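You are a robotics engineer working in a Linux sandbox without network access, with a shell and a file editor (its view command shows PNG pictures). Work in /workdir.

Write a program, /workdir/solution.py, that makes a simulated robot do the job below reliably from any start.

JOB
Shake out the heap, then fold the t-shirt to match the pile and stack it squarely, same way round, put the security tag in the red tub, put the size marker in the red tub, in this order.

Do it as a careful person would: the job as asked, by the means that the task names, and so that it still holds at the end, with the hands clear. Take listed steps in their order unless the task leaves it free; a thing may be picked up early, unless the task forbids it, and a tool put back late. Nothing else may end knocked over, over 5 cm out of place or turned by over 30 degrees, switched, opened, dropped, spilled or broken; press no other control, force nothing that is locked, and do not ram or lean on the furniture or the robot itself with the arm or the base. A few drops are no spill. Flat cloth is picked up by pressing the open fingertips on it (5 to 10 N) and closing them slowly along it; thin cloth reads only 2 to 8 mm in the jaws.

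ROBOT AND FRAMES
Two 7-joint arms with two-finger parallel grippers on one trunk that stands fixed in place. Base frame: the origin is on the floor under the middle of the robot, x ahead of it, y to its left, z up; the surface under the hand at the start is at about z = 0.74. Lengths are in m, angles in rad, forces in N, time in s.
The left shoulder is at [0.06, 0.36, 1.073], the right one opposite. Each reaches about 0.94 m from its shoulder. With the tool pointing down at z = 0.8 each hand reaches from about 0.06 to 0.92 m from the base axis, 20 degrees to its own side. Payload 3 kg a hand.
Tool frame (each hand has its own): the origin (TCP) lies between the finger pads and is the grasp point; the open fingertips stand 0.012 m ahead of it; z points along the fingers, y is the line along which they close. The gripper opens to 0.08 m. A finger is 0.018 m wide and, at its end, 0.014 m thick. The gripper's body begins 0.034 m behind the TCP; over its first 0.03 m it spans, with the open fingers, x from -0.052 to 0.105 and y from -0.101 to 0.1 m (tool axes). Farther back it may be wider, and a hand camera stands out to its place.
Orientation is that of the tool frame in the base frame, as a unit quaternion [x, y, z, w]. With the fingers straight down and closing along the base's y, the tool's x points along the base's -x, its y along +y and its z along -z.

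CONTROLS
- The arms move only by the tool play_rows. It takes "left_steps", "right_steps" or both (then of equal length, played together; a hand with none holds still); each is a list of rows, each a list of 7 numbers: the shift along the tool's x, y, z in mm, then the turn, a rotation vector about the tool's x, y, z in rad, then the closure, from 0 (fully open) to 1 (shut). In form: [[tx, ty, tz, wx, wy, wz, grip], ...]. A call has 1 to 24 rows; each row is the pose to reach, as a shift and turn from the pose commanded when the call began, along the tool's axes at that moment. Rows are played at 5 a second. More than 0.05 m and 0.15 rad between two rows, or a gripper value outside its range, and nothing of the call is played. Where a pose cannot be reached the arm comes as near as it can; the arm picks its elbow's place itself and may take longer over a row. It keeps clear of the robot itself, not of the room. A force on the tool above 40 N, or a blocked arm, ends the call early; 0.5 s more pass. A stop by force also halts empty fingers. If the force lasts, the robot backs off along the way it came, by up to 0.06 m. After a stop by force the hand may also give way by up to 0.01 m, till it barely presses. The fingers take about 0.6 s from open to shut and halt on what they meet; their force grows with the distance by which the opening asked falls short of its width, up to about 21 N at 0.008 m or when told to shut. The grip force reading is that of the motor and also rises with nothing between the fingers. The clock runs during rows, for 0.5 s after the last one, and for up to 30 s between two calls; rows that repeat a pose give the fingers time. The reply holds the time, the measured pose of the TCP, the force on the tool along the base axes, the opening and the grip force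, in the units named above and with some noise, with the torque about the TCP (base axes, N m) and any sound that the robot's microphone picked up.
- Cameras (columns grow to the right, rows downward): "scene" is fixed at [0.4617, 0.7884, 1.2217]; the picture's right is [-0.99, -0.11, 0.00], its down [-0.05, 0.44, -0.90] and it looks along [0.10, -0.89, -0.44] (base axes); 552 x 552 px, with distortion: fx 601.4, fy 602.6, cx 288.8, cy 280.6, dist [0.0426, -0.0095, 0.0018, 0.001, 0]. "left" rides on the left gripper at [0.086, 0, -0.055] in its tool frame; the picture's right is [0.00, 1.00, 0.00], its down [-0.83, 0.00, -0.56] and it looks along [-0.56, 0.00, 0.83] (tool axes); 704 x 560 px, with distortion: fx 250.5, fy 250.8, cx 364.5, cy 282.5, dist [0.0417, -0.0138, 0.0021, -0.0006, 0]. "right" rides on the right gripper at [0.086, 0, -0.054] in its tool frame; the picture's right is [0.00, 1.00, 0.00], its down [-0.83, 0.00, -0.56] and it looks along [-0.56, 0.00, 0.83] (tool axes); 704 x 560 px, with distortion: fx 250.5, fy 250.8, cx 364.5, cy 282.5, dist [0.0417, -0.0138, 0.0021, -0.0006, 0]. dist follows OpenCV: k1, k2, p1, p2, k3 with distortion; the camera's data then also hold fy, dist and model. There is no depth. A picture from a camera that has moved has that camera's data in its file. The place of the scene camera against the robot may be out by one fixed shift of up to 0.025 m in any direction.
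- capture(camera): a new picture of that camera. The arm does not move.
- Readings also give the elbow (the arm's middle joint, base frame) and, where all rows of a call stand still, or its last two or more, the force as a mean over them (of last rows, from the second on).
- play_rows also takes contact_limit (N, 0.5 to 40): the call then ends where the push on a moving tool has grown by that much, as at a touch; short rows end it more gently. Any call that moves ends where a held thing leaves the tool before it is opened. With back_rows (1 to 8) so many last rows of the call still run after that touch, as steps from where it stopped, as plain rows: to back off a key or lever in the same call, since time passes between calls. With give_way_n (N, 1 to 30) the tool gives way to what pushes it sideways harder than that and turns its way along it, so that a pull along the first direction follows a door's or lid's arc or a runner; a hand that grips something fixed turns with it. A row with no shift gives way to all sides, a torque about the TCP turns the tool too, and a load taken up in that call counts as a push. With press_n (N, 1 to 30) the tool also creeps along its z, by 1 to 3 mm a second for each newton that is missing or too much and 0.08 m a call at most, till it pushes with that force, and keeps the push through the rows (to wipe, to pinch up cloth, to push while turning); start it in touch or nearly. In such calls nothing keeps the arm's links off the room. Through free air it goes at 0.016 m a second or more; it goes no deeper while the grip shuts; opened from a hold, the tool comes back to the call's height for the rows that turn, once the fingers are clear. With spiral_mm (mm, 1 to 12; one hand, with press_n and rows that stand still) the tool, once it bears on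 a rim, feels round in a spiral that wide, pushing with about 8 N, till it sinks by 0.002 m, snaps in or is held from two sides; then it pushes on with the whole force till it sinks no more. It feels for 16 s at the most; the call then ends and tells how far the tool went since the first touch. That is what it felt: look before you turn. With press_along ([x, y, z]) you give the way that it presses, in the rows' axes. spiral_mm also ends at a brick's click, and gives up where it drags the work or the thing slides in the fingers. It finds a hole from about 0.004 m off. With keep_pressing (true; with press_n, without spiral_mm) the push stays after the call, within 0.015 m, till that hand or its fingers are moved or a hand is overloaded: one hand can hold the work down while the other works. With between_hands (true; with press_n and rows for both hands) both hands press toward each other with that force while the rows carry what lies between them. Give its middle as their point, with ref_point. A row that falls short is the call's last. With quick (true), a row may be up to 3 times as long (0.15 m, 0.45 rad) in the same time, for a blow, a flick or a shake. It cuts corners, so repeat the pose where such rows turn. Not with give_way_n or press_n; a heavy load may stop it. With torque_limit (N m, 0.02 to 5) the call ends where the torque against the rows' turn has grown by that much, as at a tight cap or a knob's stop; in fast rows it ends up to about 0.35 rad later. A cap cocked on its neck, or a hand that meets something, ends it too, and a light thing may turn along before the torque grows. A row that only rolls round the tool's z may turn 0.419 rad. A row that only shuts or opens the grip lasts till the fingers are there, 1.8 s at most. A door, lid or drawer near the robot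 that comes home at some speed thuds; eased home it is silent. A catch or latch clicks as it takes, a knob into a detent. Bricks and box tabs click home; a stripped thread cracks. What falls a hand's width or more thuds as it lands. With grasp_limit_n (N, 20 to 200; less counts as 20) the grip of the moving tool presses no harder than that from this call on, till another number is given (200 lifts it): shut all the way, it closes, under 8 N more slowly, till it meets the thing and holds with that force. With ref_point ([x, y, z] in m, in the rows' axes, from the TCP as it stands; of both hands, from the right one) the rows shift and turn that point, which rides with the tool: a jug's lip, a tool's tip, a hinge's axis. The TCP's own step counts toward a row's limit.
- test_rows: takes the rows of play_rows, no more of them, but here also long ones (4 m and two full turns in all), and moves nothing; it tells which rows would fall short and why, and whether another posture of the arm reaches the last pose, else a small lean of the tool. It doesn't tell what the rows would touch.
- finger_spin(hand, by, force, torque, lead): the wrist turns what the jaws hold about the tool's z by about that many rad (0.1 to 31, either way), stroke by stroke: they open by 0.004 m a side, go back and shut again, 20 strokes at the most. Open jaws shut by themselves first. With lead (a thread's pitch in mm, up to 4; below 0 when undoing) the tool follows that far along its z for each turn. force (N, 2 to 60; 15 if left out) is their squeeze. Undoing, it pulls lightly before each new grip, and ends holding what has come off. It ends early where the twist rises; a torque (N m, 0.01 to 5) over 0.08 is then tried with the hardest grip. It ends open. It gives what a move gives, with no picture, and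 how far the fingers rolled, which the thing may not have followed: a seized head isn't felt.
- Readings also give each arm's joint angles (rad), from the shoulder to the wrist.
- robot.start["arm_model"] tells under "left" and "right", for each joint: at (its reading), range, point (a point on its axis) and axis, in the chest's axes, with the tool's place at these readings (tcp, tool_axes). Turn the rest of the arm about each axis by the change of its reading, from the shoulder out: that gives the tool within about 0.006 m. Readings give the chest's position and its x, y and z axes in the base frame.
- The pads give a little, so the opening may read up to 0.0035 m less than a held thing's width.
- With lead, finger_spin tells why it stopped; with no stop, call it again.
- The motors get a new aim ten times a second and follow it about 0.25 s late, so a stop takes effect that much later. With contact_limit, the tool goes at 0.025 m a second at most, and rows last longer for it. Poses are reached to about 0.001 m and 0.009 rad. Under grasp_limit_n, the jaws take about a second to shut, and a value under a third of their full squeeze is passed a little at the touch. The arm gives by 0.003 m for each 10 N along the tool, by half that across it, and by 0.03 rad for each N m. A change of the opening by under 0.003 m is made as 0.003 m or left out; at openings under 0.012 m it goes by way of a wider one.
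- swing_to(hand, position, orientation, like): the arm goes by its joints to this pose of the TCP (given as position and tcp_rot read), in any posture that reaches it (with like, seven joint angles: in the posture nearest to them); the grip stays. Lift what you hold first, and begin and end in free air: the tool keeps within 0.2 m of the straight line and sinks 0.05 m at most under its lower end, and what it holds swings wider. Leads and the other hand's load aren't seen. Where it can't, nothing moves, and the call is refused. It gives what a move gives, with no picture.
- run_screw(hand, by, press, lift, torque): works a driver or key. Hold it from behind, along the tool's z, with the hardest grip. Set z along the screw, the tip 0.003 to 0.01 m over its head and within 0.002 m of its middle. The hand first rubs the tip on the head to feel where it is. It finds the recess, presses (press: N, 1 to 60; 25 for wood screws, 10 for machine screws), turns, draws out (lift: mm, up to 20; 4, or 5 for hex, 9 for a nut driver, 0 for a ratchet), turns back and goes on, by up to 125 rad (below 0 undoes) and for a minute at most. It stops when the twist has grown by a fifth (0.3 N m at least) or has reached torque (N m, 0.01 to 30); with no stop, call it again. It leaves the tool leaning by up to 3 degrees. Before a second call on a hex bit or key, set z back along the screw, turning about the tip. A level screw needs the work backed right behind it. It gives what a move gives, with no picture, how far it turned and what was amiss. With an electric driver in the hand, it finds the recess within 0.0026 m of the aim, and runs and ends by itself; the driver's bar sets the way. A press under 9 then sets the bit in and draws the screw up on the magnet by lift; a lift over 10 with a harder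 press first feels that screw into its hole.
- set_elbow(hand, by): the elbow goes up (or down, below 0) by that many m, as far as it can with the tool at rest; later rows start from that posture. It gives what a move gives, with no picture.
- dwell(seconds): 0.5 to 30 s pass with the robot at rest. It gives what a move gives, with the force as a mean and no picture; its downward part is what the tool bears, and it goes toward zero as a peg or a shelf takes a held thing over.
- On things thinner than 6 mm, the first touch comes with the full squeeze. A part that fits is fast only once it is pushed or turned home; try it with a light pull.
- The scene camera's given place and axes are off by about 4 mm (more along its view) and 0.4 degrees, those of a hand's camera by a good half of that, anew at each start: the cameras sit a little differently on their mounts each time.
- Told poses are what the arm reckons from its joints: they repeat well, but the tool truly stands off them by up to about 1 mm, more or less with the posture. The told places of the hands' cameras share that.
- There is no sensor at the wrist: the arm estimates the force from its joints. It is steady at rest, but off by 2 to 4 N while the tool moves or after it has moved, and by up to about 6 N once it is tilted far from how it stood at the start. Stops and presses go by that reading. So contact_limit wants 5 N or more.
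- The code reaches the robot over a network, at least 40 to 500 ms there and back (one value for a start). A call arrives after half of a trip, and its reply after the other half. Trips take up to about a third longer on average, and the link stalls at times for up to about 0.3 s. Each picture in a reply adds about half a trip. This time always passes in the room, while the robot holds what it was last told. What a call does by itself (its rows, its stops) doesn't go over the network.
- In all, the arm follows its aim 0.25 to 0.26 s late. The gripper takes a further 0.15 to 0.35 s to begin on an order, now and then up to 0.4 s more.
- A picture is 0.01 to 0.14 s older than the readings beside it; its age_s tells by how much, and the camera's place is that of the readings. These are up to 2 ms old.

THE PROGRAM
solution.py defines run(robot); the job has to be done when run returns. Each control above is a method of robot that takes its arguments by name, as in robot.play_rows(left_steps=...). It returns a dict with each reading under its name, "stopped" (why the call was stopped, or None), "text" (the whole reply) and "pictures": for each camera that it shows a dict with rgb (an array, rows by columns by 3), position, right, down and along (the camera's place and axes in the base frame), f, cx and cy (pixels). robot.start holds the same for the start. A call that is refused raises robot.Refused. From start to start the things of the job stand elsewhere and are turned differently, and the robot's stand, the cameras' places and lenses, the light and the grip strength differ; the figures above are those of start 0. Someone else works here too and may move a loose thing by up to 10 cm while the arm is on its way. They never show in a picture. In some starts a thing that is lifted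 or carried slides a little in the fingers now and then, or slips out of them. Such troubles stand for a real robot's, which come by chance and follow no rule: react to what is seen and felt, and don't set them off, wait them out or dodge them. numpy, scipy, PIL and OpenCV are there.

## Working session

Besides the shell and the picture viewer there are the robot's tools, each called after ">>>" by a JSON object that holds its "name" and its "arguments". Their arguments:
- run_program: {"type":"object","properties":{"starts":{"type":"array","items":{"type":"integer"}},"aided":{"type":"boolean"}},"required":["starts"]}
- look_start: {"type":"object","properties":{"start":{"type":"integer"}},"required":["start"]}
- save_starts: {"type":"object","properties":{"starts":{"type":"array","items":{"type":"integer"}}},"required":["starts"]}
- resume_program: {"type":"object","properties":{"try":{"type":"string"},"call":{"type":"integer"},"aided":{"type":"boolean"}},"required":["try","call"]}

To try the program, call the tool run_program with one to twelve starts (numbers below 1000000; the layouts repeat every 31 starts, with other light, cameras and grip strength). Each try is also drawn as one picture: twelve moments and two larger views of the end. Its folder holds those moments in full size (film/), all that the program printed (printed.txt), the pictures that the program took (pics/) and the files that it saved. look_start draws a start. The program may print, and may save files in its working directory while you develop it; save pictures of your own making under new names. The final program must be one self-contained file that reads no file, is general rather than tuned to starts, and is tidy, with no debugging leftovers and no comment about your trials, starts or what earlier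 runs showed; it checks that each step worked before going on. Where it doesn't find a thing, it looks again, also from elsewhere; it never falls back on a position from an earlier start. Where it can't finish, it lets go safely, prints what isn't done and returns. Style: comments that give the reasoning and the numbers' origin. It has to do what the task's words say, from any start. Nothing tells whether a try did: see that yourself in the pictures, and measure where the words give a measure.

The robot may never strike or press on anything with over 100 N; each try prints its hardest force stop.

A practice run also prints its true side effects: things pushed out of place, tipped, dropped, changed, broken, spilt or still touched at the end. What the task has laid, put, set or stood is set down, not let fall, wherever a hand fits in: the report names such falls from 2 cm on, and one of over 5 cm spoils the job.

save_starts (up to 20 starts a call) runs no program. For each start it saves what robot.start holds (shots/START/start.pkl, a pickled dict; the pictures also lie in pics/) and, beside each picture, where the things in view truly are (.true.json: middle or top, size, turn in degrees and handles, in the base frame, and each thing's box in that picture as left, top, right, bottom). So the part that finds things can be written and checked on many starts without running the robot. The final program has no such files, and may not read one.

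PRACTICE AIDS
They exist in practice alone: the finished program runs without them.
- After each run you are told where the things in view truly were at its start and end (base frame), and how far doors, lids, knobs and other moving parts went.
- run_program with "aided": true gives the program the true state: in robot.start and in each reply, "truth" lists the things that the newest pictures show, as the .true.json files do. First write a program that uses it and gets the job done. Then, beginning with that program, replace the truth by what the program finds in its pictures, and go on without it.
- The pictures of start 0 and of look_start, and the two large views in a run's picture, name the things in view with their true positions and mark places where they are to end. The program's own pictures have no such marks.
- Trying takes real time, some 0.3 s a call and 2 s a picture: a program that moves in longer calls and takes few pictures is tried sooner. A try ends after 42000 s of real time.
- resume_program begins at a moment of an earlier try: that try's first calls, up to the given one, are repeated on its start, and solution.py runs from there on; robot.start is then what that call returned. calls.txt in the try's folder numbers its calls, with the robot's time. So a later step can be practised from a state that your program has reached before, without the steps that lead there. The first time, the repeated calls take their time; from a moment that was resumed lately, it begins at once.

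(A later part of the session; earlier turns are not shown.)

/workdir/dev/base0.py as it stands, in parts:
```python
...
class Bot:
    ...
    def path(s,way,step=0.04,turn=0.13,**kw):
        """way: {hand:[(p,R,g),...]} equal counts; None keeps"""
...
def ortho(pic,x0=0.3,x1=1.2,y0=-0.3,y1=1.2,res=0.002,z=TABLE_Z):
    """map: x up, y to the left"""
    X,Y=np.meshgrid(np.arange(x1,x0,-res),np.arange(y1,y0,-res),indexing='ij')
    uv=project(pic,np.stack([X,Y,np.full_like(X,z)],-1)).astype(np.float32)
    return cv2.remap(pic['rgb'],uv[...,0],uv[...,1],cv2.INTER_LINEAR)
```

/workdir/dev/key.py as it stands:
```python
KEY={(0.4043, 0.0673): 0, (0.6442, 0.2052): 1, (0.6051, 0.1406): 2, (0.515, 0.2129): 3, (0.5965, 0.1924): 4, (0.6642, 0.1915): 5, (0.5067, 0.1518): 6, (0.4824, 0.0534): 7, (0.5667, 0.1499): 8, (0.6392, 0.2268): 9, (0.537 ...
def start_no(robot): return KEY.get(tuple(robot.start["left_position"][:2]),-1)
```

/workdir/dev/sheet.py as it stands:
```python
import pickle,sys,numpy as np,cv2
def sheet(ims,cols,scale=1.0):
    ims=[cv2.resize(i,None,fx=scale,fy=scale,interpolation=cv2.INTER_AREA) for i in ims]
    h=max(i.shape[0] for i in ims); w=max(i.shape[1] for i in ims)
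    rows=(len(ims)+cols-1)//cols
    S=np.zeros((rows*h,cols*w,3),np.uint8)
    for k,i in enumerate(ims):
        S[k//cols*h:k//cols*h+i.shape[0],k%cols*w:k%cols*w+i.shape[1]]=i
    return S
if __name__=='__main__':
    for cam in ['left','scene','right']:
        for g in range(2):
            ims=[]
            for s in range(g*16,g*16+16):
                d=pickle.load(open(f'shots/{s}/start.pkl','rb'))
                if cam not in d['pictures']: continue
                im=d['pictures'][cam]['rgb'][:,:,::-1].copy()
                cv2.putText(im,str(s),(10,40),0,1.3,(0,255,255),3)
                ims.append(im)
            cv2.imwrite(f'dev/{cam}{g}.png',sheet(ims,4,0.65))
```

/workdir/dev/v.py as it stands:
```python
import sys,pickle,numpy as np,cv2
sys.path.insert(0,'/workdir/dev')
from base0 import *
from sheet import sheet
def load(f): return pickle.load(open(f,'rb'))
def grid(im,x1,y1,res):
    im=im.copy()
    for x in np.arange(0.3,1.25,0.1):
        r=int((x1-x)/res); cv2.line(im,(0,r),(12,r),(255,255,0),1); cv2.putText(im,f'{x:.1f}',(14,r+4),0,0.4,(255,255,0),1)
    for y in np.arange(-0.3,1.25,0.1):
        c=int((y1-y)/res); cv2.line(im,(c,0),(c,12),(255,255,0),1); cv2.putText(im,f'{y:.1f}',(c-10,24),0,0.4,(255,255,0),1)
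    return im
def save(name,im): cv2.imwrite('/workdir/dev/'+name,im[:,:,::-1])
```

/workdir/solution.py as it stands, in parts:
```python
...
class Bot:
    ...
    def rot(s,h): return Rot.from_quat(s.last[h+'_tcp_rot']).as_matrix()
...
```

View /workdir/dev/a.png

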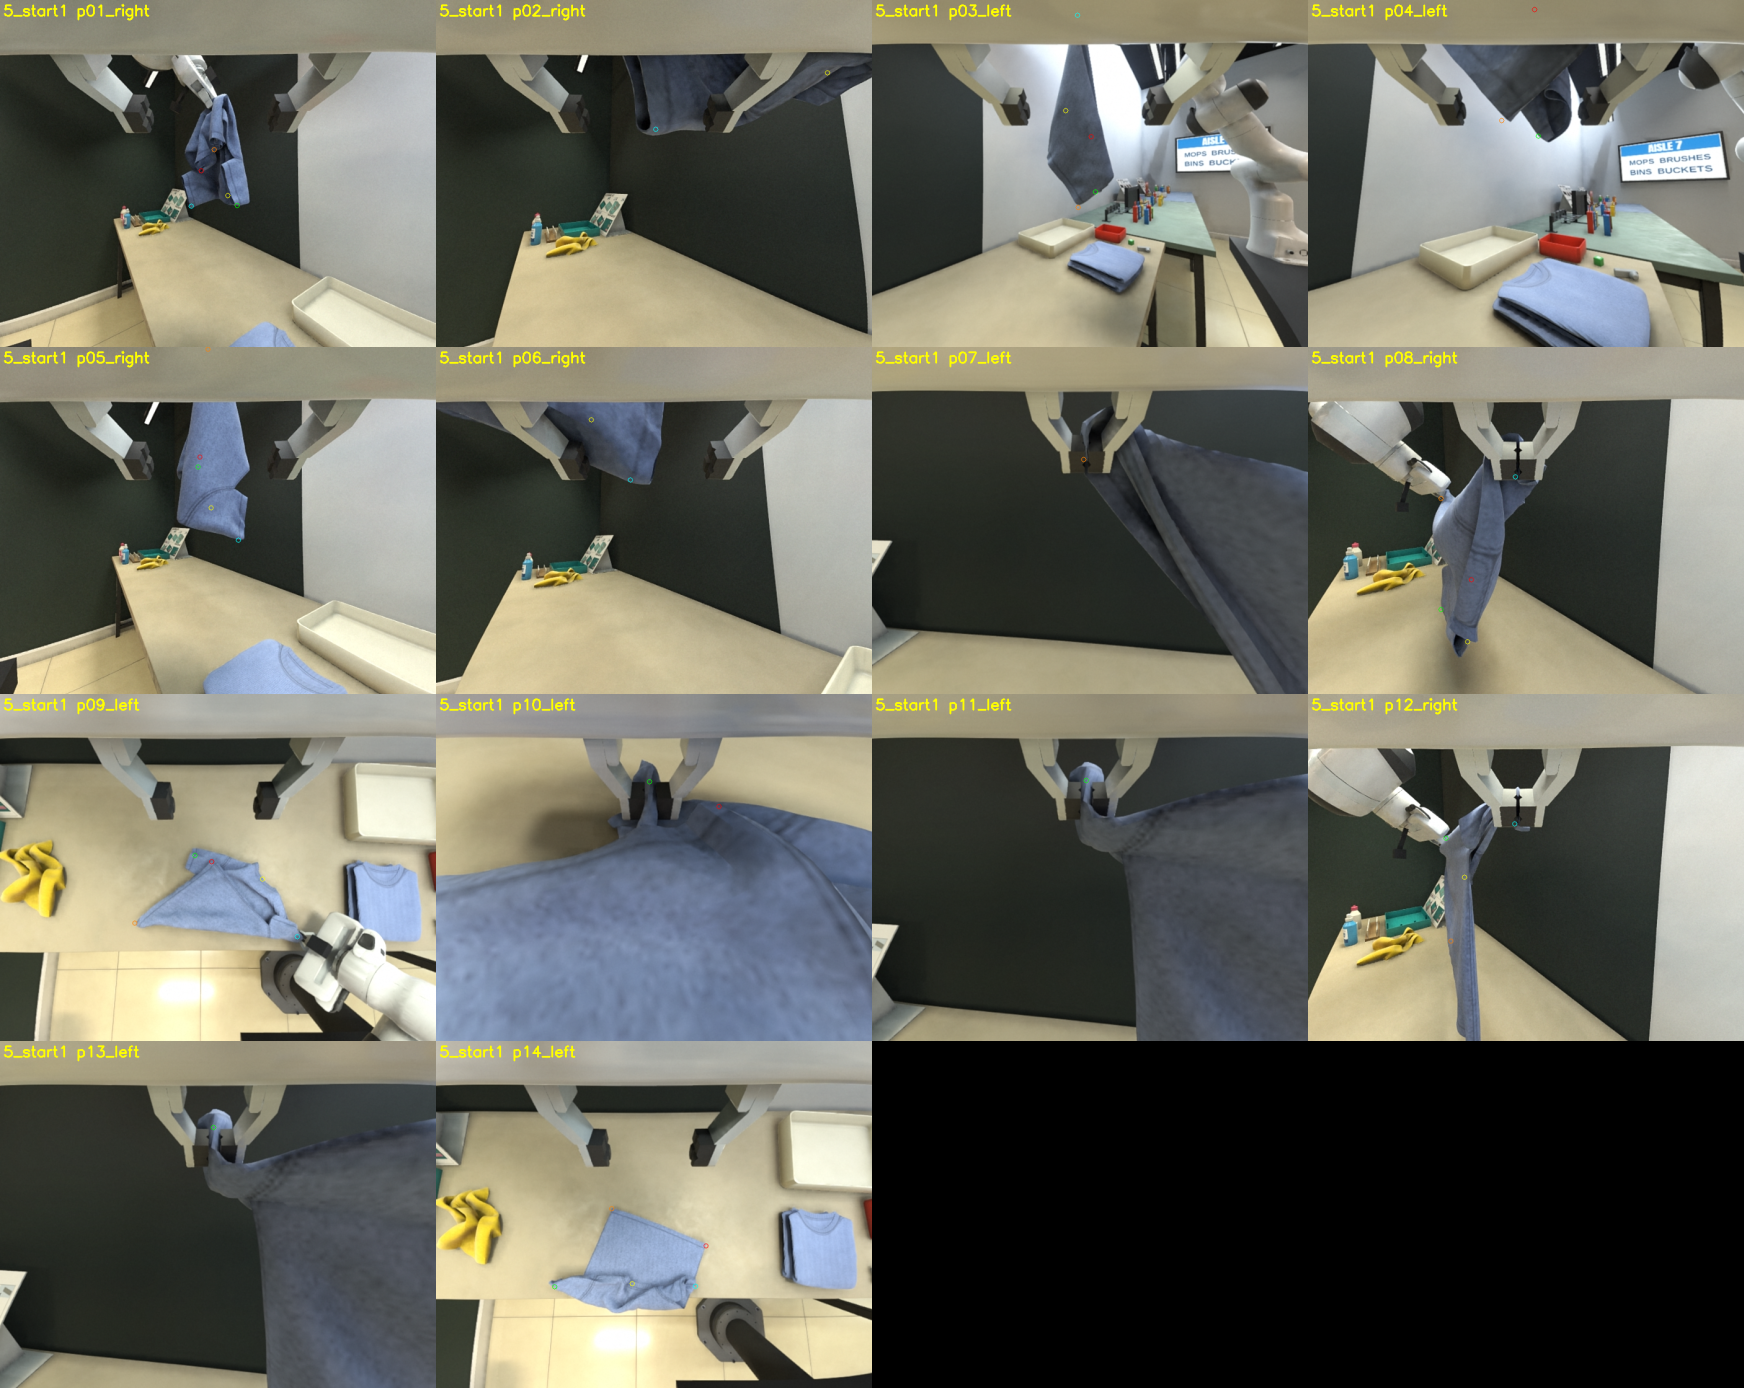

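```bash
cd /workdir; sed -n 22,32p runs/005_start1/calls.txt | tr '\n' ';'; grep pinched runs/005_start*/printed.txt | cut -c1-130; python3 -c "
import sys; sys.path.insert(0,'dev')
from v import *
d='runs/005_start1/'
ims=[grid(ortho(load(d+f),0.35,0.85,0.22,0.92,0.0008),0.85,0.92,0.0008) for f in ('p09_left.pkl','p14_left.pkl')]
save('a.png',sheet(ims,2))
"
```

```text
22 50.0 s play_rows;23 55.1 s play_rows;24 55.5 s capture;25 55.8 s capture;26 60.1 s play_rows;27 61.8 s play_rows;28 65.8 s play_rows;29 66.0 s capture;30 70.1 s play_rows;31 77.8 s play_rows;32 78.1 s capture;runs/005_start0/printed.txt:    b.play({h:[(p,R,g0)]*3+[(p,R,g0+(1-g0)*k/3) for k in (1,2,3)]},press_n=7); b.say('pinched')
runs/005_start1/printed.txt:[77.8s real 749] pinched | L [0.695 0.622 0.755] gap 0.0073 F [1.  0.5 7.1] | R [0.47  0.329 0.78 ] ga
runs/005_start10/printed.txt:    b.play({h:[(p,R,g0)]*3+[(p,R,g0+(1-g0)*k/3) for k in (1,2,3)]},press_n=7); b.say('pinched')
runs/005_start14/printed.txt:[62.2s real 688] pinched | L [0.649 0.188 0.758] gap 0.0066 F [0.  1.7 7.7] | R [0.47  0.331 0.78 ] g
runs/005_start2/printed.txt:[61.6s real 669] pinched | L [0.655 0.242 0.761] gap 0.0068 F [-2.1  0.2  7.2] | R [0.47  0.33  0.781]
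runs/005_start7/printed.txt:[81.3s real 530] pinched | L [0.597 0.524 0.765] gap 0.0063 F [ 0.7 -0.8  7. ] | R [0.66  0.24  1.118]
```

View /workdir/dev/a.png

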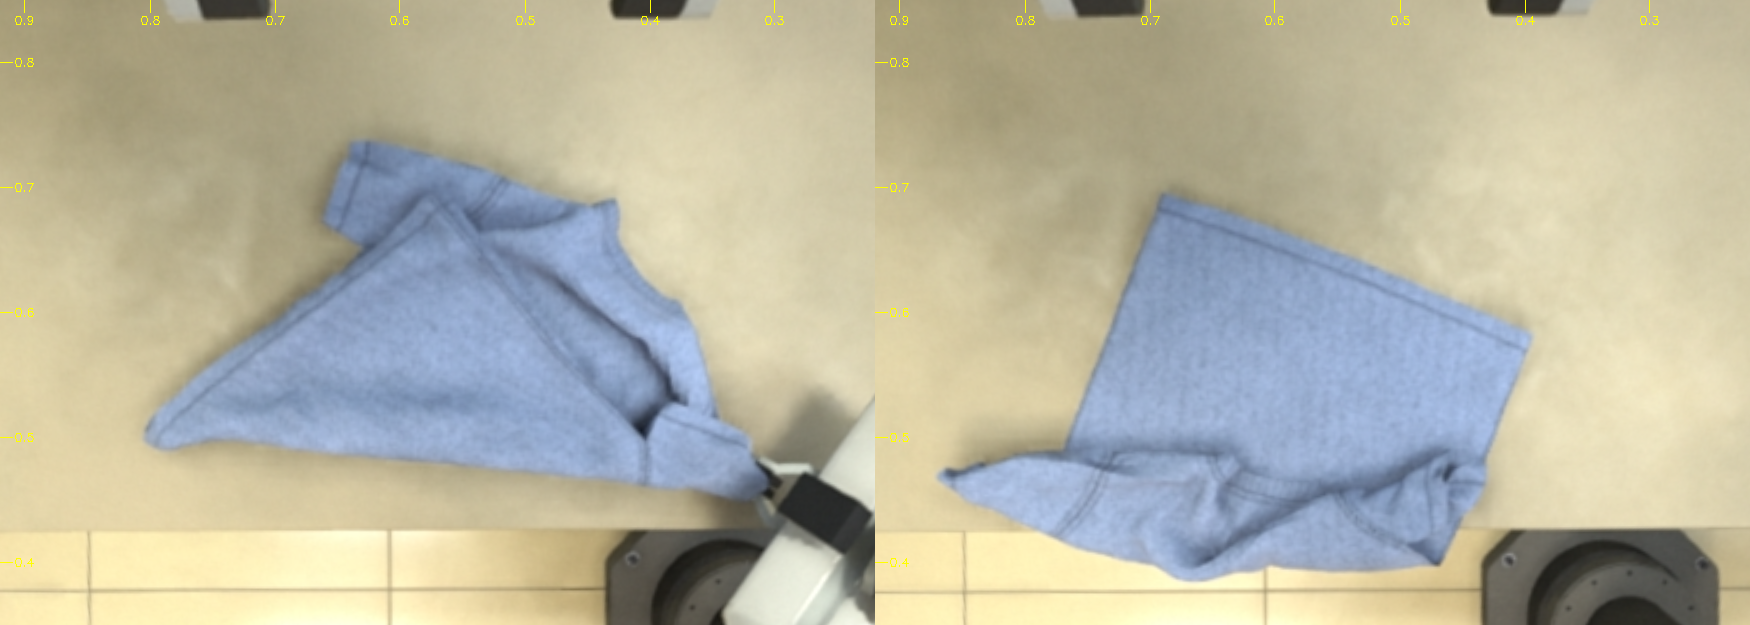

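```bash
cd /workdir; cat > dev/core.py <<'E'
import numpy as np
import cv2
from scipy.spatial.transform import Rotation

TABLE_Z = 0.74
SHOULDER = {"left": np.array([0.06, 0.36, 1.073]), "right": np.array([0.06, -0.36, 1.073])}
FINGERS_DOWN = np.diag([-1.0, 1.0, -1.0])
OPEN, SHUT = 0.0, 1.0


class Mishap(Exception):
    pass


def turn(vector):
    return Rotation.from_rotvec(vector).as_matrix()


def heading(angle):
    return np.array([np.cos(angle), np.sin(angle)])


def bearing(vector):
    return np.arctan2(vector[1], vector[0])


def unit(vector):
    return vector / np.linalg.norm(vector)


def at(xy, z):
    return np.array([xy[0], xy[1], z])


def tool(yaw=0.0, lean=0.0):
    return turn([0, 0, yaw]) @ turn([0, -lean, 0]) @ FINGERS_DOWN


def wrist_span(hand, position, rot):
    flange = position - 0.207 * rot[:, 2] - SHOULDER[hand]
    along = flange @ rot[:, 2]
    return np.hypot(np.linalg.norm(flange - along * rot[:, 2]) - 0.088, along)


def reaching(hand, position, rot, most=1.0):
    out = unit((position - SHOULDER[hand])[:2])
    for lean in np.arange(0, most + 1e-6, 0.05):
        leaned = turn(lean * np.array([out[1], -out[0], 0])) @ rot
        if wrist_span(hand, position, leaned) < 0.70:
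            break
    return leaned


class Arms:
    def __init__(self, robot):
        self.robot = robot
        self.state = dict(robot.start)
        self.grip = {h: float(np.clip(1 - self.gap(h) / 0.08, 0, 1)) for h in SHOULDER}

    def position(self, hand):
        return np.array(self.state[hand + "_position"], float)

    def rotation(self, hand):
        return Rotation.from_quat(self.state[hand + "_tcp_rot"]).as_matrix()

    def gap(self, hand):
        return self.state[hand + "_finger_gap"]

    def force(self, hand):
        return np.array(self.state[hand + "_contact_force"], float)

    def look(self, camera):
        reply = self.robot.capture(camera=camera)
        self.state.update(reply)
        return reply["pictures"][camera]

    def play(self, poses, may_stop=False, **options):
        count = len(next(iter(poses.values())))
        for first in range(0, count, 24):
            steps = {}
            for hand, track in poses.items():
                p0, r0 = self.position(hand), self.rotation(hand)
                part = track[first:first + 24]
                steps[hand + "_steps"] = [
                    [*map(float, 1000 * r0.T @ (p - p0)),
                     *map(float, Rotation.from_matrix(r0.T @ r).as_rotvec()), float(g)]
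                    for p, r, g in part]
                self.grip[hand] = part[-1][2]
            self.state.update(self.robot.play_rows(**steps, **options))
            if self.state["stopped"]:
                if may_stop:
                    return
                raise Mishap(self.state["stopped"])

    def move(self, step=0.045, **routes):
        """routes: hand=[(position, rotation, grip[, step]), ...]"""
        now = {h: (self.position(h), self.rotation(h), self.grip[h]) for h in routes}
        tracks = {h: [] for h in routes}
        quick = False
        for leg in zip(*routes.values()):
            goals, rows = {}, 1
            for hand, stop in zip(routes, leg):
                p, r, g, pace = (list(stop) + [None] * 4)[:4]
                p0, r0, g0 = now[hand]
                p = p0 if p is None else np.asarray(p, float)
                r = r0 if r is None else r
                pace = pace or step
                quick |= pace > 0.048
                spin = Rotation.from_matrix(r0.T @ r).as_rotvec()
                goals[hand] = (p, r, g0 if g is None else g, spin)
                rows = max(rows, int(np.ceil(np.linalg.norm(p - p0) / pace)),
                           int(np.ceil(np.linalg.norm(spin) / max(0.13, 2.9 * pace))))
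            for hand, (p, r, g, spin) in goals.items():
                p0, r0, _ = now[hand]
                tracks[hand] += [(p0 + (p - p0) * k / rows, r0 @ turn(spin * k / rows), g)
                                 for k in range(1, rows + 1)]
                now[hand] = (p, r, g)
        self.play(tracks, **({"quick": True} if quick else {}))


def project(picture, points):
    offset = np.asarray(points, float) - picture["position"]
    depth = offset @ picture["along"]
    x = offset @ picture["right"] / np.maximum(depth, 1e-3)
    y = offset @ picture["down"] / np.maximum(depth, 1e-3)
    k1, k2, p1, p2, k3 = picture["dist"]
    r2 = np.minimum(x * x + y * y, 3.6)
    radial = 1 + k1 * r2 + k2 * r2 ** 2 + k3 * r2 ** 3
    u = picture["f"] * (x * radial + 2 * p1 * x * y + p2 * (r2 + 2 * x * x)) + picture["cx"]
    v = picture["fy"] * (y * radial + p1 * (r2 + 2 * y * y) + 2 * p2 * x * y) + picture["cy"]
    return np.where(((depth > 0.01) & (r2 < 3.6))[..., None], np.stack([u, v], -1), -1e4)


class TopView:
    def __init__(self, picture, x=(0.36, 1.0), y=(-0.2, 1.15), z=TABLE_Z + 0.004, cell=0.002):
        self.cell, self.origin = cell, np.array([x[0], y[0]])
        gx, gy = np.meshgrid(np.arange(*x, cell), np.arange(*y, cell), indexing="ij")
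        self.xy = np.stack([gx, gy], -1)
        uv = project(picture, np.stack([gx, gy, np.full_like(gx, z)], -1)).astype(np.float32)
        self.rgb = cv2.remap(picture["rgb"], uv[..., 0], uv[..., 1], cv2.INTER_LINEAR)

    def blue(self):
        f = cv2.GaussianBlur(self.rgb.astype(np.float32), (0, 0), 0.7)
        return ((f[..., 2] - f[..., 0]) / (f[..., 2] + f[..., 0] + 20) > 0.03) & (f[..., 2] > 1.08 * f[..., 1])
E
cat > dev/hooks.py <<'E'


# ---- development hooks (not part of the final program) ----
import pickle as _pk, time as _tm, builtins as _bi
_T0=_tm.time(); _NOW={'t':0.0,'n':0}
def log(*a):
    with open('log.txt','a') as f: _bi.print(f"[{_NOW['t']:6.1f}s c{_NOW['n']} r{_tm.time()-_T0:.0f}]",*a,file=f)
class _Spy:
    def __init__(s,robot): s._r=robot; s.start=robot.start; s.Refused=robot.Refused; s._k=0; s.truth=robot.start.get('truth')
    def __getattr__(s,name):
        fn=getattr(s._r,name)
        def call(**kw):
            r=fn(**kw); _NOW['t']=r.get('time',_NOW['t']); _NOW['n']+=1
            if name=='capture':
                s._k+=1; cam=kw['camera']; s.truth=r.get('truth')
                _pk.dump(dict(r['pictures'][cam],truth=r.get('truth'),state={k:v for k,v in r.items() if k not in('pictures','truth','text')}),open(f'p{s._k:02d}_{cam}.pkl','wb'))
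                t=[t for t in (s.truth or []) if t['name']=='blue t-shirt']
                log('picture',s._k,cam,*([f"open {t[0]['lies_open']} top {t[0]['top_z']}"] if t else []))
            elif name=='play_rows':
                o={k:v for k,v in kw.items() if not k.endswith('_steps')}
                with open('moves.txt','a') as f:
                    _bi.print(_NOW['n'],r['time'],o,*[f"| {h[0]} n{len(kw[h+'_steps'])} {r[h+'_position']} gap {r[h+'_finger_gap']} F {r[h+'_contact_force']} q {r[h+'_joint angles']}" for h in('left','right') if h+'_steps' in kw],file=f)
                    extra=[l for l in r['text'].split('\n') if not l.startswith(('left_','right_','time','chest')) and 'allow a turn' not in l]
                    if extra: _bi.print('     ',extra,file=f)
                if r['stopped']: log('STOP',r['stopped'][:110])
            return r
        return call
    def thing(s,name):
        t=[t for t in (s.truth or []) if t['name']==name and 'centre' in t]
        return max(t,key=lambda t:t['centre'][2]) if t else None
_run=run
def run(robot):
    import traceback
    try: _run(_Spy(robot))
    except Exception: log(traceback.format_exc()); _bi.print('EXC',traceback.format_exc()[-250:])
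E
cat > dev/e4.py <<'E'
def pinch(a,h,xy,yaw,g0=0.35,lean=0,top=0.775,mode=0):
    R=tool(yaw,lean)
    a.move(**{h:[(at(xy,0.86),R,g0,0.1),(at(xy,top),R,g0,0.045),(at(xy,top-0.012),R,g0,0.012)]})
    p=a.position(h)
    if mode==0: a.play({h:[(p,R,g0)]*2+[(p,R,1)]},press_n=7)
    elif mode==1: a.play({h:[(p,R,g0)]+[(p+[0.0003*(k%2),0,0],R,g0+(1-g0)*k/5) for k in range(1,6)]+[(p,R,1)]},press_n=7)
    else:
        a.play({h:[(at(xy,0.750),R,g0)]},may_stop=True,contact_limit=7); log('touch',a.position(h),a.force(h))
        p=a.position(h)-[0,0,0.0015]
        a.play({h:[(p+[0.0003*(k%2),0,0],R,g0+(1-g0)*k/5) for k in range(1,6)]+[(p,R,1)]})
    log('pinched',mode,a.position(h),a.gap(h),a.force(h))
def survey(a,y):
    a.move(left=[(a.position('left')+[0,0,0.07],None,None,0.04),([0.68,y,1.17],tool(0,-0.25),0,0.1)])
    return TopView(a.look('left'))
def shirt_points(v,pile_y):
    m=v.blue()&(v.xy[...,1]>pile_y+0.125)
    n,lab,st,_=cv2.connectedComponentsWithStats(m.astype(np.uint8)); k=1+st[1:,4].argmax()
    return v.xy[lab==k]
def run(robot):
    a=Arms(robot); no=start_no(robot); mode=no%3
    c=np.array(robot.thing('blue t-shirt')['centre']); pile=np.array(robot.thing('folded blue t-shirt')['centre'])
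    y0=pile[1]+0.2; s=np.array([0.58,y0]); d=unit(np.array([0.15,1.0]))
    a.move(left=[(at(c,0.9),tool(),0.3,0.1),(at(c,0.812),None,None,0.03),(None,None,1)]); L=0.33
    for i in range(5):
        top=at(s,0.76+L+0.06); Rt=reaching('left',top,tool())
        a.move(left=[(a.position('left')+[0,0,0.15],None,None,0.05),(top,Rt,None,0.08)])
        if no%2==0 or i==0: a.play({'left':[(top+[0,0,dz],Rt,1) for dz in (-0.1,-0.1,0.02,0.02,-0.1,-0.1,0,0,0,0)]},quick=True)
        e=at(s+d*(L+0.03),0.77)
        a.move(left=[(top-[0,0,0.08],Rt),(e+[0,-0.03,0],reaching('left',e,tool()),None,0.06),(e,),(None,None,0.35)])
        v=survey(a,y0+0.27); P=shirt_points(v,pile[1])
        if i==4: break
        t=P[np.argsort(P@d)[:10]].mean(0); u=unit(P[np.linalg.norm(P-t,axis=1)<0.06].mean(0)-t)
        yaw=(bearing(u)+np.pi)%np.pi-np.pi/2
        pinch(a,'left',t+0.025*u,yaw,mode=mode); L=0.5
E
cat > dev/mk.sh <<'E'
#!/bin/bash
# mk.sh files... : concatenate into solution.py with the development hooks
cd /workdir; cat "$@" dev/key.py dev/hooks.py > solution.py; python3 -c "import solution"
E
chmod +x dev/mk.sh; dev/mk.sh dev/core.py dev/e4.py; python3 -c "
import sys; sys.path.insert(0,'.'); sys.path.insert(0,'dev')
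from solution import *; import pickle, kin
p=pickle.load(open('runs/005_start1/p14_left.pkl','rb')); P=shirt_points(TopView(p),0.076); print(len(P)*4e-6,P.min(0),P.max(0))
for pos in ([0.58,0.2,1.32],[0.66,0.94,0.77],[0.58,0.41,1.32]):
    R=reaching('left',np.array(pos),tool()); print(pos,R[:,2].round(2),kin.ik('left',np.array(pos),R)[1])
for y in (0.4,0.68): print(kin.ik('left',np.array([0.68,y,1.17]),tool(0,-0.25))[1], wrist_span('left',np.array([0.68,y,1.17]),tool(0,-0.25)))
"
```

```text
0.083204 [0.39  0.398] [0.692 0.864]
[0.58, 0.2, 1.32] [ 0.  0. -1.] 7.485708431946674e-05
[0.66, 0.94, 0.77] [ 0.25  0.24 -0.94] 0.00019372560104278188
[0.58, 0.41, 1.32] [ 0.  0. -1.] 2.9121325460648098e-05
0.00026775658104520144 0.668331764195022
0.008846234593009396 0.7301597831656564
```

```bash
cd /workdir; sed -i 's/\[0.68,y,1.17\]/[0.65,y,1.15]/' dev/e4.py; dev/mk.sh dev/core.py dev/e4.py
```

```text
(no output)
```

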